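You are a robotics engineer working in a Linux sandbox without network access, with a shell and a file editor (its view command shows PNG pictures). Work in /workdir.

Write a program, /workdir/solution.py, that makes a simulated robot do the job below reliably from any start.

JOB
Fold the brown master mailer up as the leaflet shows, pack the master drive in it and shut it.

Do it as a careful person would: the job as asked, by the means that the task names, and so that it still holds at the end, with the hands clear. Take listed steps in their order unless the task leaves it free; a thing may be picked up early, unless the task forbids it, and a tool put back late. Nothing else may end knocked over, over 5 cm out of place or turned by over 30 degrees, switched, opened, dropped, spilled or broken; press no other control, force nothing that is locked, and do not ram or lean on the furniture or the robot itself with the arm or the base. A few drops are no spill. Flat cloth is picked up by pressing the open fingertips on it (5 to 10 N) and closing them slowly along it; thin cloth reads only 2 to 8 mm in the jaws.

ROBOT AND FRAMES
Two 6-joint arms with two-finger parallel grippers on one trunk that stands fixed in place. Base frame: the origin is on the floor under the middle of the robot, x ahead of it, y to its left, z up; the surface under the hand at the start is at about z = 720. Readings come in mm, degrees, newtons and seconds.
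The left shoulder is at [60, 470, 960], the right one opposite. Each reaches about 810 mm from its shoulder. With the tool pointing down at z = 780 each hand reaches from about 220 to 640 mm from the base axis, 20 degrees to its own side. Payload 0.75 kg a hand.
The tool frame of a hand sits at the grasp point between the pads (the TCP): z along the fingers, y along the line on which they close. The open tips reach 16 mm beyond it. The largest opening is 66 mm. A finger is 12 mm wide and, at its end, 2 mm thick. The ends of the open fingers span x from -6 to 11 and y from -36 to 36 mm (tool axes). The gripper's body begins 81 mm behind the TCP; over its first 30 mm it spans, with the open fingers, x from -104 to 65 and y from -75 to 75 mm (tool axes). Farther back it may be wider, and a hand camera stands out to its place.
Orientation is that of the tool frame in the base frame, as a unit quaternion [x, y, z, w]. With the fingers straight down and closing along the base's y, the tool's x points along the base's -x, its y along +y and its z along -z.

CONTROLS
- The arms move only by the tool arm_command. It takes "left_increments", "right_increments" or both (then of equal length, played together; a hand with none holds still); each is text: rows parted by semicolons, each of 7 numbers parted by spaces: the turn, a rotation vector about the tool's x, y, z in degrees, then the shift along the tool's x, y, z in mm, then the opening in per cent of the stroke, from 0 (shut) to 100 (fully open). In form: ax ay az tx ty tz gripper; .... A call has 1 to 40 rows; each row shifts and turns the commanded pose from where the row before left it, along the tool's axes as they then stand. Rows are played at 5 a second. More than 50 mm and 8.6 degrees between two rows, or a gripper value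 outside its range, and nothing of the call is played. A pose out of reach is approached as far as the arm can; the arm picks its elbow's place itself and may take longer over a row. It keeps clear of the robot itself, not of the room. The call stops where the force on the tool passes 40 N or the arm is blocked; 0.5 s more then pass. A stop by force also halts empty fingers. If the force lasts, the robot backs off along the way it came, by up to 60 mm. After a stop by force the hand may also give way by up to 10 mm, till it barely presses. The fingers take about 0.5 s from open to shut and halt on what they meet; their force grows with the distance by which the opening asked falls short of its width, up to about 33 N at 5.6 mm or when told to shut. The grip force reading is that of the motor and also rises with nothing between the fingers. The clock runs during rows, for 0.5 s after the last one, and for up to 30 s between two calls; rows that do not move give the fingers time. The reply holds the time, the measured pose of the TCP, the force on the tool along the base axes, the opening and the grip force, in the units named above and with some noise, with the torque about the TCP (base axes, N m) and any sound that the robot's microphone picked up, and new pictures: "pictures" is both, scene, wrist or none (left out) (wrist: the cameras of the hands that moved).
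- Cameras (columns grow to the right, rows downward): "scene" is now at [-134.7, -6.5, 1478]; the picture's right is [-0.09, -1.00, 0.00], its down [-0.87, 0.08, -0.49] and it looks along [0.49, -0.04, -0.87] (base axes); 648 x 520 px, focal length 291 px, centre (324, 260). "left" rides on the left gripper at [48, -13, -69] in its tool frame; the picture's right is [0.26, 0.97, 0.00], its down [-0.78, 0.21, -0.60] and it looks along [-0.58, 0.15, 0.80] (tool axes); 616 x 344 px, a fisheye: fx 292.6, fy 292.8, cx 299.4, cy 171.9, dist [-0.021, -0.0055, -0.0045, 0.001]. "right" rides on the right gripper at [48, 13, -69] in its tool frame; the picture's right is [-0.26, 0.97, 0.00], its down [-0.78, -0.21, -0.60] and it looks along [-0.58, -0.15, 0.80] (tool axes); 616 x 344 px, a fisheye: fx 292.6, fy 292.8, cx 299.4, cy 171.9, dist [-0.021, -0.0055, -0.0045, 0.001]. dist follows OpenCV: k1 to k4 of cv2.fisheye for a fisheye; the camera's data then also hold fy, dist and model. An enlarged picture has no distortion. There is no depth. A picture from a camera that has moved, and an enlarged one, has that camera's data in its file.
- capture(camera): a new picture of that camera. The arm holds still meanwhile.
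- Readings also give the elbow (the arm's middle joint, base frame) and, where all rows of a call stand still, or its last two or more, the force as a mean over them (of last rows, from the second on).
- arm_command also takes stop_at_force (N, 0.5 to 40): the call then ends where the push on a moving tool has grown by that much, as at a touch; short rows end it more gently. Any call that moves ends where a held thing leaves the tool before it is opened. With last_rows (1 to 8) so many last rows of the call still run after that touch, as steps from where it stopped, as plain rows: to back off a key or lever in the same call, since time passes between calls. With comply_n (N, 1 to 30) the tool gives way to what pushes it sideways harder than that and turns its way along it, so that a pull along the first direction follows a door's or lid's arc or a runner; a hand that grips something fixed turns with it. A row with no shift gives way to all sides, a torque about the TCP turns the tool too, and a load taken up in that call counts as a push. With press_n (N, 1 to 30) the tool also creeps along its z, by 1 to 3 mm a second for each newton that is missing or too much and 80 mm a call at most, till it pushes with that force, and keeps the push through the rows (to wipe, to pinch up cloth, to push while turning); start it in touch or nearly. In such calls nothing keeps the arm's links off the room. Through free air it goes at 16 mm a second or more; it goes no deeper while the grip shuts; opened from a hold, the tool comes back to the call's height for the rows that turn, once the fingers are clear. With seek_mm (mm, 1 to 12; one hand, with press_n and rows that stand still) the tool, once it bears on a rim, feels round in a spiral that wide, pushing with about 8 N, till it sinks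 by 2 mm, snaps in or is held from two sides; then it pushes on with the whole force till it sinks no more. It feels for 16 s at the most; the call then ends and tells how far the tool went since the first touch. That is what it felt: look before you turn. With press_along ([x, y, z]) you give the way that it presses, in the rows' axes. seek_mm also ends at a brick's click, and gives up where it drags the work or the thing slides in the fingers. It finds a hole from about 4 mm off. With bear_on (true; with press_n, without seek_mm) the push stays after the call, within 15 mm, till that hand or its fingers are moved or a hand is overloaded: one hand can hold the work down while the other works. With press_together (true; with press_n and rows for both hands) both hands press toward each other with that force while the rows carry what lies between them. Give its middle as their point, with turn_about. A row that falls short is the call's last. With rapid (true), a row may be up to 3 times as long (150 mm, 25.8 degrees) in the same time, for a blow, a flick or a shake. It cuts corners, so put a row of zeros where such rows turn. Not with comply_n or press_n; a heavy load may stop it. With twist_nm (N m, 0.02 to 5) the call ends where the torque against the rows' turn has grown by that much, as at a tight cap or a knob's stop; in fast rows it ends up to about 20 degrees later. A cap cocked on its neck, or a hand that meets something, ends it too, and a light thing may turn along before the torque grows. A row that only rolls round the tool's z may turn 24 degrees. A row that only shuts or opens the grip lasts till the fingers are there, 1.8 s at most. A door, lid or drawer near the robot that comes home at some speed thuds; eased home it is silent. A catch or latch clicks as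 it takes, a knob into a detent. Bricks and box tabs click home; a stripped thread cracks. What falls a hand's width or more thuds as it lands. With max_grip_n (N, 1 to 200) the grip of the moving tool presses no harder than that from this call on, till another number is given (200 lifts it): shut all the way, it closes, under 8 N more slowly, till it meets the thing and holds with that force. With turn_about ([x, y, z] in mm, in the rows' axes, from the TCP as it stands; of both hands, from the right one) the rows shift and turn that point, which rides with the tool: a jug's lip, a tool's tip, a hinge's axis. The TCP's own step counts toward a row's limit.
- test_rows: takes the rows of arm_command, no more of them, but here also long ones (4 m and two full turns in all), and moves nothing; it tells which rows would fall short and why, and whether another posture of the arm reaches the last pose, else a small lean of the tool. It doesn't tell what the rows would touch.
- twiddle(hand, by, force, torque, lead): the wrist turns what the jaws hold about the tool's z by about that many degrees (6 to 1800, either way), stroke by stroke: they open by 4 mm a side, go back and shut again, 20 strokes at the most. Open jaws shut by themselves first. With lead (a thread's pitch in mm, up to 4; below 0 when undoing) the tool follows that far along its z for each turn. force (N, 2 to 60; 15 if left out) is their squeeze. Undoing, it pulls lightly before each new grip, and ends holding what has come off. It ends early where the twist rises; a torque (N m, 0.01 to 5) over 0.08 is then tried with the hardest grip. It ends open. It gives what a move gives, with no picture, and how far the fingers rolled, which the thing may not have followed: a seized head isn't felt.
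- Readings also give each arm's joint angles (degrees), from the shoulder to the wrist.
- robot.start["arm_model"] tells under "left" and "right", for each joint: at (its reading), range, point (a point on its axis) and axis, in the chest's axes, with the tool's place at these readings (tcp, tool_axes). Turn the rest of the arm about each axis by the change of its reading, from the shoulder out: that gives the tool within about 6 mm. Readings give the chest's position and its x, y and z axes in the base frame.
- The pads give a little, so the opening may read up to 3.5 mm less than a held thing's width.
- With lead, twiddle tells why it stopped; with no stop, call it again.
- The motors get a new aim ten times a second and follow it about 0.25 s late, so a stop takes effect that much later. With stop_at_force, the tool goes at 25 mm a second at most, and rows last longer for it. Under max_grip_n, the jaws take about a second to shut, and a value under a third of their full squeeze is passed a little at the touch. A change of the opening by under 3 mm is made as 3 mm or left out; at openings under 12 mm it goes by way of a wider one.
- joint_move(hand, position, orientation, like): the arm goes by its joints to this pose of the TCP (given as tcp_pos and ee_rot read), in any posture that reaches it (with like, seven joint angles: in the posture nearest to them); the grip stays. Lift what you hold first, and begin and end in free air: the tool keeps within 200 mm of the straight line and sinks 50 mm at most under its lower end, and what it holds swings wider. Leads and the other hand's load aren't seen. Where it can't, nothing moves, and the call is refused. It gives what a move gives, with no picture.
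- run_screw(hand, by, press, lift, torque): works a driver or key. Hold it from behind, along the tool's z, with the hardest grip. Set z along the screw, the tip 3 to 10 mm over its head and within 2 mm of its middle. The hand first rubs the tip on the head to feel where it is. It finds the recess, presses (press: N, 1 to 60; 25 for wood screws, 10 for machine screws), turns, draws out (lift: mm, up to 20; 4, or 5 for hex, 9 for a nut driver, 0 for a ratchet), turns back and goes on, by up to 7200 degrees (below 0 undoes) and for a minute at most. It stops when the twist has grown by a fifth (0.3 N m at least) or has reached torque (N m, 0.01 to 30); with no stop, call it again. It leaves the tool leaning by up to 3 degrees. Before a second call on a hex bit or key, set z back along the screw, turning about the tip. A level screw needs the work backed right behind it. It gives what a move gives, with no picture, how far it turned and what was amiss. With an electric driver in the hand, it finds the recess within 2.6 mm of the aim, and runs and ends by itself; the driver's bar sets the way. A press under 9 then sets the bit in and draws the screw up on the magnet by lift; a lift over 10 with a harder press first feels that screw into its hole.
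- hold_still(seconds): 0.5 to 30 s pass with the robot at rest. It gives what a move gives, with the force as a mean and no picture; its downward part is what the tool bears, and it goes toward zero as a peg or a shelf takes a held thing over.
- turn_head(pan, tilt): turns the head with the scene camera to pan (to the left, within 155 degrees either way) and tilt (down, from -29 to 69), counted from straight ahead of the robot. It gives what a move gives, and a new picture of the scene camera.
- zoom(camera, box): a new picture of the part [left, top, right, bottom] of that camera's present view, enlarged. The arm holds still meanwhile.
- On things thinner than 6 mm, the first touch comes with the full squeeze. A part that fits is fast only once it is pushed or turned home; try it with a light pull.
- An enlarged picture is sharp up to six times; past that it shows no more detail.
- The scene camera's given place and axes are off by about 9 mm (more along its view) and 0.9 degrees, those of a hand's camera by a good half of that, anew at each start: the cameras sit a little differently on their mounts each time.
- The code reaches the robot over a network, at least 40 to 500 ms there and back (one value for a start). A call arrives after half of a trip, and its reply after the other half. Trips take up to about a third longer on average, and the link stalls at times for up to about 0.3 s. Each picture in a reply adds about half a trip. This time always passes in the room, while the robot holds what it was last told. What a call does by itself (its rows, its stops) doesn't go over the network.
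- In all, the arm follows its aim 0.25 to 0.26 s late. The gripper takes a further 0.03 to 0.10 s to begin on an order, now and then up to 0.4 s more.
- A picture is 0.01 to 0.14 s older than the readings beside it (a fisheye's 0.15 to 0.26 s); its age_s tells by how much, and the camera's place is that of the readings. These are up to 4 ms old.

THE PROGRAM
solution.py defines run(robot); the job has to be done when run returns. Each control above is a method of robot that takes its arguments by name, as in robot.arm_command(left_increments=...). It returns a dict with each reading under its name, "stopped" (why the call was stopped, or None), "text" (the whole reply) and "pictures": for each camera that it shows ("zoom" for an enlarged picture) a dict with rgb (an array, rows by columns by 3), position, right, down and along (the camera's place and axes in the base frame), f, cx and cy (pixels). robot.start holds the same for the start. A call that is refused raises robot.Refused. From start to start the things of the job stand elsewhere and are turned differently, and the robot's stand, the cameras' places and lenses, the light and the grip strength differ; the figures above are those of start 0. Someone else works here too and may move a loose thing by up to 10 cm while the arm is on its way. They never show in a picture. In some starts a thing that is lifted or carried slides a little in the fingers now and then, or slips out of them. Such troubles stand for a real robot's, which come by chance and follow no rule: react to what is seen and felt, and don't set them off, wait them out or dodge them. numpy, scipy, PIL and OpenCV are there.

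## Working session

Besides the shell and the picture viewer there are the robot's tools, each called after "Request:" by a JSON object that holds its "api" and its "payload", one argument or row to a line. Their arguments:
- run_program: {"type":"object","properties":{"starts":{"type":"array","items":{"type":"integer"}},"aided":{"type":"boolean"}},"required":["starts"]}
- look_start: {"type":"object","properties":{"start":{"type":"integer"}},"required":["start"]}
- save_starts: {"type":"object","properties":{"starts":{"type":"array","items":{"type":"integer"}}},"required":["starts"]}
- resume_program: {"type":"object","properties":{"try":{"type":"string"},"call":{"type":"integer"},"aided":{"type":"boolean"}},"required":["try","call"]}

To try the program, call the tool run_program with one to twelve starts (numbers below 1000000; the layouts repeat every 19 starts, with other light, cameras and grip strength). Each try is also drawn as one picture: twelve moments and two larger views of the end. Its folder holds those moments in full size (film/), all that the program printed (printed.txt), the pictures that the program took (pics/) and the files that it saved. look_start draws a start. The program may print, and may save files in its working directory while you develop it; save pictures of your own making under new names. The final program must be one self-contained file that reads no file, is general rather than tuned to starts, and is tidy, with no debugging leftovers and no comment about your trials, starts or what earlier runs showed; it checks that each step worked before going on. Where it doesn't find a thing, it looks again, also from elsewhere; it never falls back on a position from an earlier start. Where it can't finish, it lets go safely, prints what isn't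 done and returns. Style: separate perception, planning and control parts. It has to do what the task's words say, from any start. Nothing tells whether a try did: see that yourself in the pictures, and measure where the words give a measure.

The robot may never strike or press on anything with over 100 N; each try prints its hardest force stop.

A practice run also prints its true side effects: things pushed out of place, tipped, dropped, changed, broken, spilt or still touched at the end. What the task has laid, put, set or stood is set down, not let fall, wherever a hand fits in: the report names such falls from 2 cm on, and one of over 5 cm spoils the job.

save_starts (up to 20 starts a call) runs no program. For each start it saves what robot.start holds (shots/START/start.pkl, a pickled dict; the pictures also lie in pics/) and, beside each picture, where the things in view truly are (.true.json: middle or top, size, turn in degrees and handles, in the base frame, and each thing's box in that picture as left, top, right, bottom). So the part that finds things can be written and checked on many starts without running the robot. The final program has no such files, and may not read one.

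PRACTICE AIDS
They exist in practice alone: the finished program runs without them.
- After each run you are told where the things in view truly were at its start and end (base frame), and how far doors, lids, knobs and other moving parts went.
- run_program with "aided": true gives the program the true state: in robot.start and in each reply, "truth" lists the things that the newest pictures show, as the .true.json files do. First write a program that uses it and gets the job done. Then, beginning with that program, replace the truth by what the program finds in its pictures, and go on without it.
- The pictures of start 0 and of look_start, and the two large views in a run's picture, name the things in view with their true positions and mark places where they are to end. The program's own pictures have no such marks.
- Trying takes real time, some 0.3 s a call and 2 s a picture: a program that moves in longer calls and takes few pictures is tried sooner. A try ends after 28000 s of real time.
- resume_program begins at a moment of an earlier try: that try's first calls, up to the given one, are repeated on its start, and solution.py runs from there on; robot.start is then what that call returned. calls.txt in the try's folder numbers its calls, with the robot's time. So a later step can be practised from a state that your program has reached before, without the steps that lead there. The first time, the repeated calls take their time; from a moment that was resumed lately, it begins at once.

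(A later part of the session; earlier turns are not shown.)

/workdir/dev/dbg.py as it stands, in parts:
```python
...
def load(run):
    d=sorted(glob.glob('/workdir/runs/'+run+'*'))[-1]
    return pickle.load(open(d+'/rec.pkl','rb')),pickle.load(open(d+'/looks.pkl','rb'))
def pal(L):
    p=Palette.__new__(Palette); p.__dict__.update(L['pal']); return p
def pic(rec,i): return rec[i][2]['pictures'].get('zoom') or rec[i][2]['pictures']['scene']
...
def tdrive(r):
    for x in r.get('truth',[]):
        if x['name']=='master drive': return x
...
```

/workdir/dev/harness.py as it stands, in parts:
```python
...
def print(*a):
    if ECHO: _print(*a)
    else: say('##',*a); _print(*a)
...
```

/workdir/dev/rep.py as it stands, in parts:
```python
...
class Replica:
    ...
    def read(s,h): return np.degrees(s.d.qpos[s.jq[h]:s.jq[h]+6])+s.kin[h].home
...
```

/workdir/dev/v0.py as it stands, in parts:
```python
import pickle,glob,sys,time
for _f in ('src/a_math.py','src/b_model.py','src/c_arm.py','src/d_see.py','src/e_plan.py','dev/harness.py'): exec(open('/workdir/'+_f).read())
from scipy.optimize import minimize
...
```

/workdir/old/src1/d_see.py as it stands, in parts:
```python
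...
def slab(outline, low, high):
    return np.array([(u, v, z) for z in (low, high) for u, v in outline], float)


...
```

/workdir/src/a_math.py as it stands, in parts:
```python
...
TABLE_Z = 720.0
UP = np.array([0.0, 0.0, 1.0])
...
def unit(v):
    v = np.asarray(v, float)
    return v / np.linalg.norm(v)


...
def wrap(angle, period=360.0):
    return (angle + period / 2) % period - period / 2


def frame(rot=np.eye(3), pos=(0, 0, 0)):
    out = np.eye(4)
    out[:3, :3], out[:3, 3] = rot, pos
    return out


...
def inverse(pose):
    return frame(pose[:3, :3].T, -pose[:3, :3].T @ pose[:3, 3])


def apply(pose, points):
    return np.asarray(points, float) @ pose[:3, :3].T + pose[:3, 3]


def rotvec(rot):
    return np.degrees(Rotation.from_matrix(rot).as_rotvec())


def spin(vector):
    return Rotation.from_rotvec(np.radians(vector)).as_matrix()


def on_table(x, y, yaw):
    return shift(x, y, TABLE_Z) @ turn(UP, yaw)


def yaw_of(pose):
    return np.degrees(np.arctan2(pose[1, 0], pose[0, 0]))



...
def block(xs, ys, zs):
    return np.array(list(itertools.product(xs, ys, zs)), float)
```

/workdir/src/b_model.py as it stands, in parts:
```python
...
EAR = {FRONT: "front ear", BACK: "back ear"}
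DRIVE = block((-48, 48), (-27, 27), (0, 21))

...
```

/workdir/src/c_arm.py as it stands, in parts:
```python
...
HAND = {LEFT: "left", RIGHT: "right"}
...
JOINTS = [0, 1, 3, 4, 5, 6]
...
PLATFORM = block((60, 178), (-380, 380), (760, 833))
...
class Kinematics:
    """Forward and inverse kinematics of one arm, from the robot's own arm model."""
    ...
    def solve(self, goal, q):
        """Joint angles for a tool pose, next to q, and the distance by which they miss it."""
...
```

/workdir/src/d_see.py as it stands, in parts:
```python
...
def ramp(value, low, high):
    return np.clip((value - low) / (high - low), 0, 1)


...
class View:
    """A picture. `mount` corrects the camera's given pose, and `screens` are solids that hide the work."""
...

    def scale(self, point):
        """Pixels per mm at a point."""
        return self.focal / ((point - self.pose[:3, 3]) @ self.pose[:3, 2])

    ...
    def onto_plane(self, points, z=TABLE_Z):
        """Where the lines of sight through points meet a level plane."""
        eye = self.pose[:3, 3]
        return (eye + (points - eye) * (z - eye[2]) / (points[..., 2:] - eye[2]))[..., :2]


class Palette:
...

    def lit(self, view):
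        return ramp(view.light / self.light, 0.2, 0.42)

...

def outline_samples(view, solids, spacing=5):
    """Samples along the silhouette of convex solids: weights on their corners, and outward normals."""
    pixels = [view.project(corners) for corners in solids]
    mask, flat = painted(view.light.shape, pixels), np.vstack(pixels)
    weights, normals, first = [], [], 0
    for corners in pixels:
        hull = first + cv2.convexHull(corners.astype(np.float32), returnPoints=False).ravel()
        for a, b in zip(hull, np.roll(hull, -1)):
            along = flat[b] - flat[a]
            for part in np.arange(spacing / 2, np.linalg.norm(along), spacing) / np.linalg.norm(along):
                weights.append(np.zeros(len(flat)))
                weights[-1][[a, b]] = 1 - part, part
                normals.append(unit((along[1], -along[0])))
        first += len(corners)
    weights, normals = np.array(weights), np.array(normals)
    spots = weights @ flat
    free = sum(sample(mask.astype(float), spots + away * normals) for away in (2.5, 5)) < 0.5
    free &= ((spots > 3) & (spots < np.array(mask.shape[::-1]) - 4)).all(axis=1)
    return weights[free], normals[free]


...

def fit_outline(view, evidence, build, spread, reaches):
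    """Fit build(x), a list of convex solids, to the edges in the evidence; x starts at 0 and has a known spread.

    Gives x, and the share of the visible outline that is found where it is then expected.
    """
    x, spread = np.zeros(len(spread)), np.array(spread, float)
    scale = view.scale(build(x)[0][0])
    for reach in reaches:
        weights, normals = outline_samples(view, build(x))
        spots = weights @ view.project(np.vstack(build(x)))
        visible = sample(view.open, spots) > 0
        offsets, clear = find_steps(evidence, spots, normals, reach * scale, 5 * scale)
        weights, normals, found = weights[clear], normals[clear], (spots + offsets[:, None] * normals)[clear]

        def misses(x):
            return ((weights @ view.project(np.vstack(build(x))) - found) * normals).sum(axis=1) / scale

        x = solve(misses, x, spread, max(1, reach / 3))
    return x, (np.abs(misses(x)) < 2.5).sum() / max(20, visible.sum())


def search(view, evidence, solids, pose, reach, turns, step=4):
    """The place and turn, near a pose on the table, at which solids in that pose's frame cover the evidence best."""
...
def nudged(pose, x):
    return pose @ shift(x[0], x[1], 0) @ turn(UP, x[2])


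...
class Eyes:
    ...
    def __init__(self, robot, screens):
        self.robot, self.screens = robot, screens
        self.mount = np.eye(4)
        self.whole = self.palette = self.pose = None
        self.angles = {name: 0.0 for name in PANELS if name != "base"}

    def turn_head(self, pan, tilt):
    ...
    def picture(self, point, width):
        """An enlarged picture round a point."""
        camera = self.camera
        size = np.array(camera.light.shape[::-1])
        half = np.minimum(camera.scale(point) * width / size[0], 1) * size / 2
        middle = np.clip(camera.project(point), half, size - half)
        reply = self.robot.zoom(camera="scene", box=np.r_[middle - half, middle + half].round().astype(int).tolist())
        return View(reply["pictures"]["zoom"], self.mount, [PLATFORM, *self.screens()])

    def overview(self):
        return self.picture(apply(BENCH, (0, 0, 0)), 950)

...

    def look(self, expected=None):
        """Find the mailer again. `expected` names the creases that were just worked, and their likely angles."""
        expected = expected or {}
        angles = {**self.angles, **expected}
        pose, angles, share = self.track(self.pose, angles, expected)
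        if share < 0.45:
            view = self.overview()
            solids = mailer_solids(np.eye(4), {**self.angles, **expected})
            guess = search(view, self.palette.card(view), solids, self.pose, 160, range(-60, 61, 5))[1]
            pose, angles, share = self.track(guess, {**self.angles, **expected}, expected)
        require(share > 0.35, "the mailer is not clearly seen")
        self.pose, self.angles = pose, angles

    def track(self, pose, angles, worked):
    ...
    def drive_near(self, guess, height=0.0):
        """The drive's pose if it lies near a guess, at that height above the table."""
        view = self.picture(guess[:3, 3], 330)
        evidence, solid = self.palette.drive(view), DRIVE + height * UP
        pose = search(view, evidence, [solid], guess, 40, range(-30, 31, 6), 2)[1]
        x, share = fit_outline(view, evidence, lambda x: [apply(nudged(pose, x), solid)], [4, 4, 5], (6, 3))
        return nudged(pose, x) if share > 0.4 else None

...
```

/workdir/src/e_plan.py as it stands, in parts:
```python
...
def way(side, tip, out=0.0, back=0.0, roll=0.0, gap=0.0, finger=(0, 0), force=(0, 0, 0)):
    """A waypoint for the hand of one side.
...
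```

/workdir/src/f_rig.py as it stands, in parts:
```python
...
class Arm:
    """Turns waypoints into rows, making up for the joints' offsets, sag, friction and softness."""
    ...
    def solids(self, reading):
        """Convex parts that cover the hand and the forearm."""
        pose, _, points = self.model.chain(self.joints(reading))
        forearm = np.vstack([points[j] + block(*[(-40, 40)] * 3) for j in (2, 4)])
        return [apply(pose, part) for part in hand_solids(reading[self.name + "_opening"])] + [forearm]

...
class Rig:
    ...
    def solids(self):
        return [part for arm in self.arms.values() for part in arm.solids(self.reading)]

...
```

```bash
cd /workdir; cat > /tmp/d8.py <<'EOF'
exec(open('/workdir/dev/dbg.py').read())
for run,lo,hi in (('039_start19',148,157),('039_start20',198,207),('039_start36',75,79)):
  rec,looks=load(run); C=None; K=Kinematics(rec[0][2]['arm_model']['right'],960*UP); print(run)
  for i,(n,kw,r) in enumerate(rec[:hi]):
    if n=='joint_move' and kw['hand']=='right': C=frame(Rotation.from_quat(kw['orientation']).as_matrix(),kw['position'])
    if 'right_increments' in kw:
        for k,row in enumerate(kw['right_increments'].split(';')):
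            x=np.array(row.split(),float)
            if i==155 and k and '19' in run: break
            C=C@frame(spin(x[:3]),x[3:6])
    if i>=lo and 'right_ee_rot' in r:
        M=frame(Rotation.from_quat(r['right_ee_rot']).as_matrix(),r['right_tcp_pos']); D=inverse(M)@C; q=np.array(r['right_joint angles'])[JOINTS]
        print(i,n,D[:3,3],rotvec(D[:3,:3]),K.solve(C,q)[0]-q,r['right_opening'],r['right_wrist_torque'],r['time'])
EOF
python3 /tmp/d8.py; grep -h -B1 -A1 "out of reach" runs/0[0-3]*/printed.txt runs/0[0-2]*/out.txt runs/03[0-4]*/out.txt| cut -c1-260 | head -30
```

```text
039_start19
148 arm_command [-4.9 13.3 -5.9] [-1.3 -0.8 -1.3] [ 0.2 -1.5 -0.4 -0.2  0.2  0.1] 0.0 [0.1, 0.04, 0.02] 348.0
149 arm_command [-6.9 -6.8  3.3] [0.4 0.  0.6] [-1.2 -0.1  0.4  0.1 -0.3 -0.4] 45.9 [0.05, 0.03, -0.03] 355.6
150 arm_command [-4.2  4.6 -2.5] [-0.8 -0.2  0.2] [-0.2 -0.2 -0.5  0.3 -0.3 -0.5] 45.8 [0.09, 0.03, 0.04] 356.9
151 arm_command [-4.6  3.6 -2.7] [-0.8 -0.2  0.2] [-0.2 -0.3 -0.4  0.3 -0.3 -0.4] 45.8 [0.09, 0.01, 0.08] 357.9
152 arm_command [-13.7   3.1 -10.6] [-1.  -0.9 -0.7] [-0.7 -1.8  0.  -0.   0.2 -1.9] 15.3 [0.07, 0.08, -0.3] 361.5
153 arm_command [-0.7  1.2 -0.7] [-0.1 -0.1 -1.3] [-0.   0.  -0.3 -0.1  0.  -1.4] 10.8 [0.65, 0.21, 0.04] 364.3
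154 arm_command [-1.7  0.8 -1.6] [-0.  -0.3 -2.1] [ 0.1  0.1 -0.4 -0.2  0.4 -2.2] 12.3 [1.19, -0.1, 0.22] 367.2
155 arm_command [-1.9  1.  -1.4] [-0.1 -0.4 -2. ] [ 0.1 -0.  -0.3 -0.3  0.1 -2. ] 15.3 [0.13, -0.06, 0.1] 369.5
156 joint_move [-2.5 -0.3 -2.1] [-0.2 -0.1  0.2] [-0.1 -0.3 -0.1  0.   0.1 -0.1] 15.6 [0.06, -0.01, -0.03] 370.4
039_start20
198 arm_command [ -7.   21.7 -10.4] [-1.8 -1.1 -1.3] [ 0.3 -2.  -0.9 -0.3  0.4  0.8] 0.0 [-0.04, -0.08, -0.06] 426.1
199 arm_command [-19.5  -3.5  -7.5] [-0.6 -1.1  1.8] [-1.4 -1.6  0.4 -0.4 -0.3  0.4] 46.4 [0.03, 0.12, -0.01] 433.6
200 arm_command [-12.3   2.9 -10.4] [-1.4 -0.8  0.9] [-0.6 -1.8  0.2  0.1 -0.3 -0.1] 46.0 [-0.04, 0.0, -0.08] 436.1
201 arm_command [-12.2   3.1 -10.2] [-1.2 -0.7  0.9] [-0.6 -1.7  0.1  0.1 -0.3 -0.2] 46.0 [-0.04, 0.05, -0.06] 437.2
202 arm_command [-16.3  -0.2 -10.2] [-1.  -0.8  0.3] [-1.1 -2.   0.4  0.  -0.2 -1.3] 16.4 [0.04, 0.04, -0.21] 441.2
203 arm_command [-4.7 -2.1  0.6] [ 0.5 -0.1 -1.9] [-0.4  0.2 -0.7 -0.2  0.8 -2.4] 17.6 [0.84, 0.06, -0.01] 443.5
204 arm_command [-4.6  0.2 -2.5] [-0.2 -0.4 -1.7] [-0.1 -0.1 -0.4 -0.3  0.2 -1.9] 13.3 [0.78, 0.09, 0.06] 446.9
205 arm_command [ -9.2  -2.6 -11.2] [-1.3 -0.8  1.2] [-0.3 -1.8 -0.  -0.2 -0.1  0.2] 30.0 [-0.03, 0.02, -0.08] 450.6
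039_start36
75 arm_command [-19.3 -11.  -14.6] [ 1.7 -1.9 -0.6] [ 0.1 -2.2  0.1  0.6 -0.5 -0.6] 0.0 [0.0, 0.02, 0.02] 143.9
76 arm_command [-19.2  -5.9 -12.1] [ 0.9 -2.   0.2] [ 0.1 -2.4  0.3  1.  -0.  -0.5] 0.0 [-0.07, -0.06, 0.0] 146.3
77 arm_command [25.1  9.1  6.7] [-0.9  3.1  0. ] [ 0.1  1.7  1.  -0.8 -0.7  0.4] 0.0 [-0.01, -0.05, 0.06] 148.8
78 joint_move [ 0.2 -0.1 -0.1] [ 0.   0.1 -0.2] [-0.  -0.   0.  -0.2 -0.1  0. ] 0.0 [-0.13, -0.07, -0.06] 149.6
rolling the right side wall in: a move was stopped (out of reach)
rolling the right side wall in: the mailer is not clearly seen
--
raising the back wall: a move was stopped (out of reach)
raising the back wall: a move was stopped (out of reach)
rolling the left side wall in: the mailer is not clearly seen
--
17 58 back_wall |l -76 182 78 e 3 3 8 F 1 3 -1 o0 |r 60 38 34 e -5 3 10 F -2 3 -1 o0 
18 61 hold |r 68 -63 32 e -8 34 10 F 3 -2 3 o0 right hand out of reach, approached as far as the arm can: row 12 (row 12: the arm would meet the robot's body; short by 4.0 mm and 3.0 degrees)
19 64 hold (315 106 -87) |r 71 -58 9 e -5 40 6 F -2 6 -25 o0 
--
4 8 exp_press |r 108.8 -88.2 59.7 e 0.7 1.8 -0.3 F 0.5 -0.6 -0.6 o0 
5 9 exp_press |r 129.6 -87.7 40.3 e -30.4 2.3 25.3 F 1.1 -0.6 -1.2 o0 right hand out of reach, approached as far as the arm can: row 2 (row 2: the arm would meet the robot's body; short by 17.0 mm and 0.0 degrees)
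6 10 exp_press |r 129.8 -87.8 40.1 e -30.2 2.2 40.1 F 0.3 -0.7 -1.2 o0 right hand out of reach, approached as far as the arm can: row 1 (row 1: the arm would meet the robot's body; short by 5.0 mm and 0.0 degrees)
7 11 exp_press |r 130.0 -88.0 39.9 e -30.0 2.0 39.9 F 1.0 0.2 -1.9 o0 right hand out of reach, approached as far as the arm can: row 1 (row 1: the arm would meet the robot's body; short by 4.0 mm and 1.0 degrees)
8 12 exp_press |r 130.1 -88.1 39.7 e -29.9 1.9 39.7 F 0.7 -0.0 -1.4 o0 right hand out of reach, approached as far as the arm can: row 1 (row 1: the arm would meet the robot's body; short by 4.0 mm and 1.0 degrees)
9 13 exp_press |r 130.3 -88.2 39.4 e -29.7 1.8 39.4 F 0.1 -0.8 -0.5 o0 right hand out of reach, approached as far as the arm can: row 1 (row 1: the arm would meet the robot's body; short by 4.0 mm and 1.0 degrees)
10 15 exp_press |r 124.0 -85.5 45.7 e -36.0 4.6 45.7 F -0.4 -0.1 1.8 o0 
```

```bash
cd /workdir; python3 - <<'EOF'
import json
for s in range(19):
    T=json.load(open('shots/%d/pics/000_scene.true.json'%s))['things']
    print(s,[(t['name'][:14],t['centre'][:2],t.get('yaw'),t.get('size')) for t in T if ('leaflet' in t['name'] or 'mailer' in t['name']) and 'centre' in t and 'pivot' not in t and t['name']!='brown master mailer'])
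print([ (t['name'],t.get('centre'),t.get('size')) for t in T if 'pivot' not in t])
EOF
cat /tmp/pl.py
```

```text
0 []
1 []
2 []
3 []
4 []
5 []
6 []
7 []
8 []
9 []
10 []
11 []
12 []
13 []
14 []
15 [('microphone lea', [639.0, -385.0], -90.0, [420.0, 193.0, 265.0])]
16 []
17 []
18 []
[('brown master mailer', [339.0, 217.0, 721.0], [176.0, 113.0, 3.0]), ('master drive', [331.0, -109.0, 730.0], [96.0, 54.0, 21.0]), ('brown master mailer inside', None, [132.0, 86.0])]
import pickle,json,time
for f in ('a_math','b_model','c_arm','d_see','e_plan','f_rig'): exec(open('/workdir/src/%s.py'%f).read())
np.set_printoptions(precision=0,suppress=True,linewidth=200)
st=pickle.load(open('/workdir/shots/12/start.pkl','rb')); M={s:Arm(s,st).nominal for s in HAND}
for n in range(19):
    T={t['name']:t for t in json.load(open('/workdir/shots/%d/pics/000_scene.true.json'%n))['things']}
    b,d=T['brown master mailer'],T['master drive']; P=on_table(*b['centre'][:2],b['yaw']); D=on_table(*d['centre'][:2],d['yaw']); G=flat_place(P); t=time.time(); o='%d '%n
    try:
        if not is_aside(D,P,G):
            A=place_aside(P,G); pk,pl=plan_carry(M[RIGHT],D,A); o+='carry %s lean %.0f q5 %.0f %.0f'%(A[:2,3],np.degrees(np.arccos(-pk.pose[2,2])),M[RIGHT].posture(pk.tcp)[0][5],M[RIGHT].posture(pl.tcp)[0][5]); D=A
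        pk,pl=plan_carry(M[RIGHT],D,on_table(364,30,-90)); o+=' | pack lean %.0f q5 %.0f %.0f'%(np.degrees(np.arccos(-pk.pose[2,2])),M[RIGHT].posture(pk.tcp)[0][5],M[RIGHT].posture(pl.tcp)[0][5])
        p=plan_drag(M,P,G); o+=' | '+' '.join('%s %.0f'%(apply(inverse(P),p[s][0].tip)[:2],np.degrees(np.arccos(-p[s][0].pose[2,2]))) for s in HAND)
    except Trouble as e: o+=' TROUBLE %s'%e
    print(o,'%.1fs'%(time.time()-t))
```

```bash
cd /workdir; python3 - <<'EOF'
import re
p='src/d_see.py'; s=open(p).read()
a=s.index('    def lit(self, view):'); b=s.index('def outline_samples')
s=s[:a]+'''    def shares(self, view):
        """How surely each pixel is lit, shows the mat, is at least as warm as card, and is more vivid than card."""
        light, warmth, redness = view.light / self.light, view.warmth - self.warmth, view.redness - self.redness
        lit = ramp(light, 0.2, 0.42)
        warm = np.minimum(ramp(redness, 0.1, 0.26), ramp(warmth - 0.36 * (1 - lit), 0.12, 0.36))
        vivid = ramp(redness - 0.3 * (1 - ramp(light, 0.3, 0.8)), 0.42, 0.58)
        return lit, 1 - ramp(redness, 0.05, 0.15), warm, vivid

    def card(self, view):
        lit, mat, warm, vivid = self.shares(view)
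        return (warm * (1 - vivid) - (1 - warm) * np.maximum(lit, mat)) * view.open

    def drive(self, view):
        """The orange case; its black and white label counts neither way."""
        _, mat, warm, vivid = self.shares(view)
        yellow = ramp(view.warmth - view.redness - (self.warmth - self.redness), 0.05, 0.25)
        return (vivid * yellow - mat - warm * (1 - vivid)) * view.open


'''+s[b:]
s=s.replace("def fit_outline(view, evidence, build, spread, reaches):","def fit_outline(view, evidence, build, spread, reaches, margin=5):")
s=s.replace("reach * scale, 5 * scale)","reach * scale, margin * scale)")
s=s.replace("[4, 4, 5], (6, 3))","[4, 4, 5], (6, 3), 3)")
open(p,'w').write(s)
p='src/b_model.py'; s=open(p).read()
s=s.replace("DRIVE = block((-48, 48), (-27, 27), (0, 21))","DRIVE = np.vstack([block((-43, 43), (-22, 22), (5, 16)) + 5 * unit(way) for way in block(*[(-1, 0, 1)] * 3) if way.any()])")
open(p,'w').write(s)
EOF
cat >> dev/dbg.py <<'EOF'
class Off(Eyes):
    def __init__(s,rec,L,i=None): s.rec=rec; s.L=L; s.mount=L['mount']; s.palette=pal(L); s.angles=dict(L['before']); s.pose=L['pose']; s.i=i or L['i']; s.clutter=[]; s.extra=None
    def picture(s,*a): return View(pic(s.rec,s.i),s.mount,[PLATFORM,*s.clutter,*(s.L['screens'] if s.extra is None else s.extra)])
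def ab(n): return n[:2] if isinstance(n,str) else HAND[n[1]][0]+''.join(w[0] for w in n[0].split())
def hands(rec,i):
    r=rec[i][2]; out=[]
    for sd in HAND: out+=Arm(sd,rec[0][2]).solids(r)
    return out
EOF
cat > /tmp/d9.py <<'EOF'
exec(open('/workdir/dev/dbg.py').read())
for r in (3,4,5,6):
  DRIVE=np.vstack([block((-48+r, 48-r), (-27+r, 27-r), (r, 21-r)) + r * unit(w) for w in block(*[(-1, 0, 1)] * 3) if w.any()])
  o=[]
  for run,i in (('039_start24',27),('039_start24',32),('039_start34',27),('039_start34',32),('039_start20',27),('039_start20',39),('039_start19',27),('039_start36',27)):
    rec,looks=load(run); E=Off(rec,looks[1],i); E.extra=hands(rec,i); d=tdrive(rec[i][2]); T=on_table(*d['centre'][:2],d['yaw'])
    v=E.picture(); e=E.palette.drive(v); pose=search(v,e,[DRIVE],T,40,range(-30,31,6),2)[1]
    x,sh=fit_outline(v,e,lambda x:[apply(nudged(pose,x),DRIVE*(1+x[3]/48,1+x[4]/27,1))],[4,4,5,3,3],(6,3,2),3); p=nudged(pose,x)
    o.append('%s %.1f %s %.2f'%(p[:2,3]-T[:2,3],wrap(yaw_of(p)-d['yaw'],180),x[3:],sh))
  print(r,*o,sep='\n   ')
EOF
python3 /tmp/d9.py
```

```text
Traceback (most recent call last):
  File "/tmp/d9.py", line 6, in <module>
    rec,looks=load(run); E=Off(rec,looks[1],i); E.extra=hands(rec,i); d=tdrive(rec[i][2]); T=on_table(*d['centre'][:2],d['yaw'])
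                                                        ~~~~~^^^^^^^
  File "<string>", line 39, in hands
  File "sol", line 971, in solids
  File "sol", line 956, in joints
KeyError: 'left_ee_rot'
```

```bash
cd /workdir; python3 - <<'EOF'
p='dev/dbg.py'; s=open(p).read()
s=s.replace("    r=rec[i][2]; out=[]\n","    while 'left_ee_rot' not in rec[i][2]: i-=1\n    r=rec[i][2]; out=[]\n")
open(p,'w').write(s)
EOF
python3 /tmp/d9.py
```

```text
3
   [-1.9  5.3] -0.2 [-1.5 -1.1] 1.00
   [-1.6  5.3] -0.3 [-1.1 -1.1] 1.00
   [-0.2 -5.9] -1.2 [-0.9 -1.2] 1.00
   [-0.1 -5.7] -1.2 [-1.  -1.2] 0.94
   [ 4.8 -0.7] 0.1 [-0.7 -0.5] 0.93
   [4.4 0.3] 0.7 [-0.4 -1.3] 0.99
   [-5.   8.5] 0.1 [-1.8 -0.9] 1.00
   [ 5.6 -0.9] 0.4 [-0.8 -0.7] 0.97
4
   [-1.9  5.3] -0.3 [-1.  -0.7] 1.00
   [-1.9  5.2] -0.2 [-1.  -0.7] 1.00
   [-0.1 -5.9] -1.3 [-0.5 -0.7] 1.00
   [-0.1 -5.7] -1.4 [-0.7 -0.8] 0.96
   [ 4.9 -0.7] 0.0 [-0.2 -0.2] 0.92
   [4.4 0.3] 0.7 [-0.2 -0.7] 1.00
   [-5.   8.5] 0.1 [-1.3 -0.6] 1.00
   [ 5.6 -0.9] 0.4 [-0.5 -0.3] 0.97
5
   [-1.9  5.3] -0.3 [-0.6 -0.3] 1.00
   [-1.9  5.2] -0.2 [-0.6 -0.2] 1.00
   [-0.1 -5.9] -1.3 [-0.1 -0.2] 1.00
   [-0.1 -5.7] -1.3 [-0.2 -0.3] 0.94
   [ 4.9 -0.7] 0.0 [0.2 0. ] 0.93
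   [4.4 0.2] 0.6 [ 0.1 -0.2] 0.97
   [-4.9  8.4] -0.0 [-0.7 -0.3] 1.00
   [ 5.7 -0.9] 0.3 [-0.   0.2] 0.97
6
   [-1.9  5.2] -0.3 [-0.1  0.2] 1.00
   [-2.   5.2] -0.2 [-0.2  0.2] 1.00
   [-0.  -5.9] -1.2 [0.5 0.2] 1.00
   [-0.1 -5.7] -1.2 [0.2 0.2] 0.95
   [ 5.  -0.7] 0.1 [0.7 0.3] 0.93
   [4.4 0.2] 0.7 [0.4 0.4] 0.98
   [-4.9  8.4] -0.0 [-0.2 -0. ] 1.00
   [ 5.7 -0.9] 0.3 [0.4 0.7] 0.97
```

```bash
cd /workdir; python3 - <<'EOF'
p='src/d_see.py'; s=open(p).read()
s=s.replace('''        self.whole = self.palette = self.pose = None
''','''        self.whole = self.palette = self.pose = None
        self.clutter = []
''')
s=s.replace("[PLATFORM, *self.screens()])","[PLATFORM, *self.clutter, *self.screens()])")
s=s.replace('''    def look(self, expected=None):
        """Find the mailer again.''','''    def note_clutter(self):
        """Screen off whatever else has the card's colour behind the mailer, such as the leaflet's drawings."""
        view = self.overview()
        brown = (self.palette.card(view) > 0).astype(np.uint8)
        for contour in cv2.findContours(brown, cv2.RETR_EXTERNAL, cv2.CHAIN_APPROX_SIMPLE)[0]:
            spots = view.onto_plane(view.rays(cv2.convexHull(contour)[:, 0]))
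            if cv2.contourArea(contour) > 40 and spots[:, 0].min() > 600:
                self.clutter.append(slab(spots, TABLE_Z, TABLE_Z))

    def look(self, expected=None):
        """Find the mailer again.''')
s=s.replace('''    def scale(self, point):''','''    def rays(self, pixels):
        """A point on the line of sight of each pixel."""
        return apply(self.pose, np.column_stack([pixels - self.centre, np.full(len(pixels), self.focal)]))

    def scale(self, point):''')
open(p,'w').write(s)
EOF
cat > /tmp/e1.py <<'EOF'
exec(open('/workdir/dev/dbg.py').read())
for run in sys.argv[1:]:
    rec,looks=load(run); E=Off(rec,looks[1],26); E.note_clutter(); cl=E.clutter; print(run,len(cl)); o=[]
    for L in looks:
        if L['out'][2]<0.27 or L['i']<90 or L['out'][2]>.8: continue
        E=Off(rec,L); E.clutter=cl; p,A,sh=E.track(L['pose'],L['angles'],L['worked']); d=inverse(L['P'])@p; d0=inverse(L['P'])@L['out'][0]
        o.append('%d %.2f>%.2f (%.1f %.1f %.1f)'%(L['i'],L['out'][2],sh,d[0,3],d[1,3],yaw_of(d))+' '.join(' %s %.0f/%.0f'%(ab(n),A[n],L['A'].get(n,0)) for n in A if n in L['worked'] or (n in('back','lid') and abs(A[n]-L['A'].get(n,0))>3)))
    print('\n'.join(o))
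EOF
python3 /tmp/e1.py 039_start36 039_start19
```

```text
039_start36 11
117 0.76>0.95 (1.9 4.5 0.4)
119 0.74>0.90 (1.0 4.4 0.3) ba 51/47
126 0.73>0.88 (1.2 4.6 0.4)
135 0.59>0.92 (1.0 5.3 0.6) fr 17/22
137 0.52>0.85 (2.2 3.8 0.8)
140 0.44>0.86 (2.1 3.5 0.8)
142 0.43>0.89 (2.1 3.5 0.9)
149 0.41>0.96 (2.1 4.1 0.7) fr 101/85  lfe -10/-6  rfe -13/-6
151 0.41>0.96 (2.0 4.0 0.7) fr 102/85  lfe -11/-6  rfe -13/-6
153 0.50>0.93 (2.8 3.8 1.1)
155 0.55>0.91 (1.5 4.1 0.9)
159 0.60>0.94 (1.8 4.2 0.7) lfe 83/91
163 0.60>0.94 (2.4 4.2 0.9) lbe 85/85
166 0.58>0.93 (2.8 4.2 0.9)
168 0.68>0.90 (2.8 3.8 0.9)
180 0.74>0.89 (2.1 4.1 0.4) ba 89/88
191 0.36>0.98 (-0.4 4.7 0.7) ro 89/90  rt 90/79  ri 90/100
193 0.36>0.98 (-0.3 4.5 0.7) ro 89/90  rt 90/79  ri 90/100
196 0.61>0.97 (0.2 4.7 0.8)
198 0.62>0.97 (0.2 4.7 0.7)
208 0.31>0.94 (-0.2 4.3 0.6) lo 91/90  lt 90/80  li 90/99
217 0.34>0.70 (-0.2 4.5 0.8)
226 0.34>0.67 (-0.2 4.5 0.8)
039_start19 10
92 0.75>0.83 (-5.1 -1.0 -0.4)
101 0.61>0.86 (-5.0 -1.3 -0.4) fr 20/22
103 0.58>0.89 (-3.8 -2.4 -0.3)
106 0.51>0.85 (-4.0 -2.5 -0.2)
113 0.43>0.95 (-3.5 -1.6 -0.5) fr 72/86  lfe -7/-8  rfe -5/-8
115 0.44>0.95 (-3.5 -1.6 -0.4) fr 71/86  lfe -7/-8  rfe -5/-8
117 0.46>0.92 (-5.2 -2.0 -0.2)
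119 0.53>0.92 (-4.8 -1.7 -0.1)
123 0.57>0.90 (-3.8 -1.8 -0.5) li -3/-7  lfe 83/85
127 0.55>0.93 (-4.8 -1.7 -0.4) lbe 83/83
130 0.57>0.96 (-4.3 -1.9 -0.6) li -3/-7
132 0.57>0.96 (-4.2 -1.8 -0.7) li -3/-7
136 0.58>0.97 (-4.1 -1.5 -0.6) li -4/-7  rfe 83/91
140 0.58>0.96 (-4.1 -1.5 -0.6) rbe 88/86
144 0.64>0.93 (-3.9 -1.7 -0.7) ba 89/88
163 0.44>0.66 (-3.3 -1.4 -0.5)
165 0.45>0.66 (-3.3 -1.4 -0.5)
167 0.42>0.63 (-3.3 -1.5 -0.4)
176 0.45>0.66 (-3.4 -1.5 -0.6)
178 0.47>0.66 (-3.4 -1.5 -0.5)
180 0.42>0.69 (-3.4 -1.6 -0.7)
```

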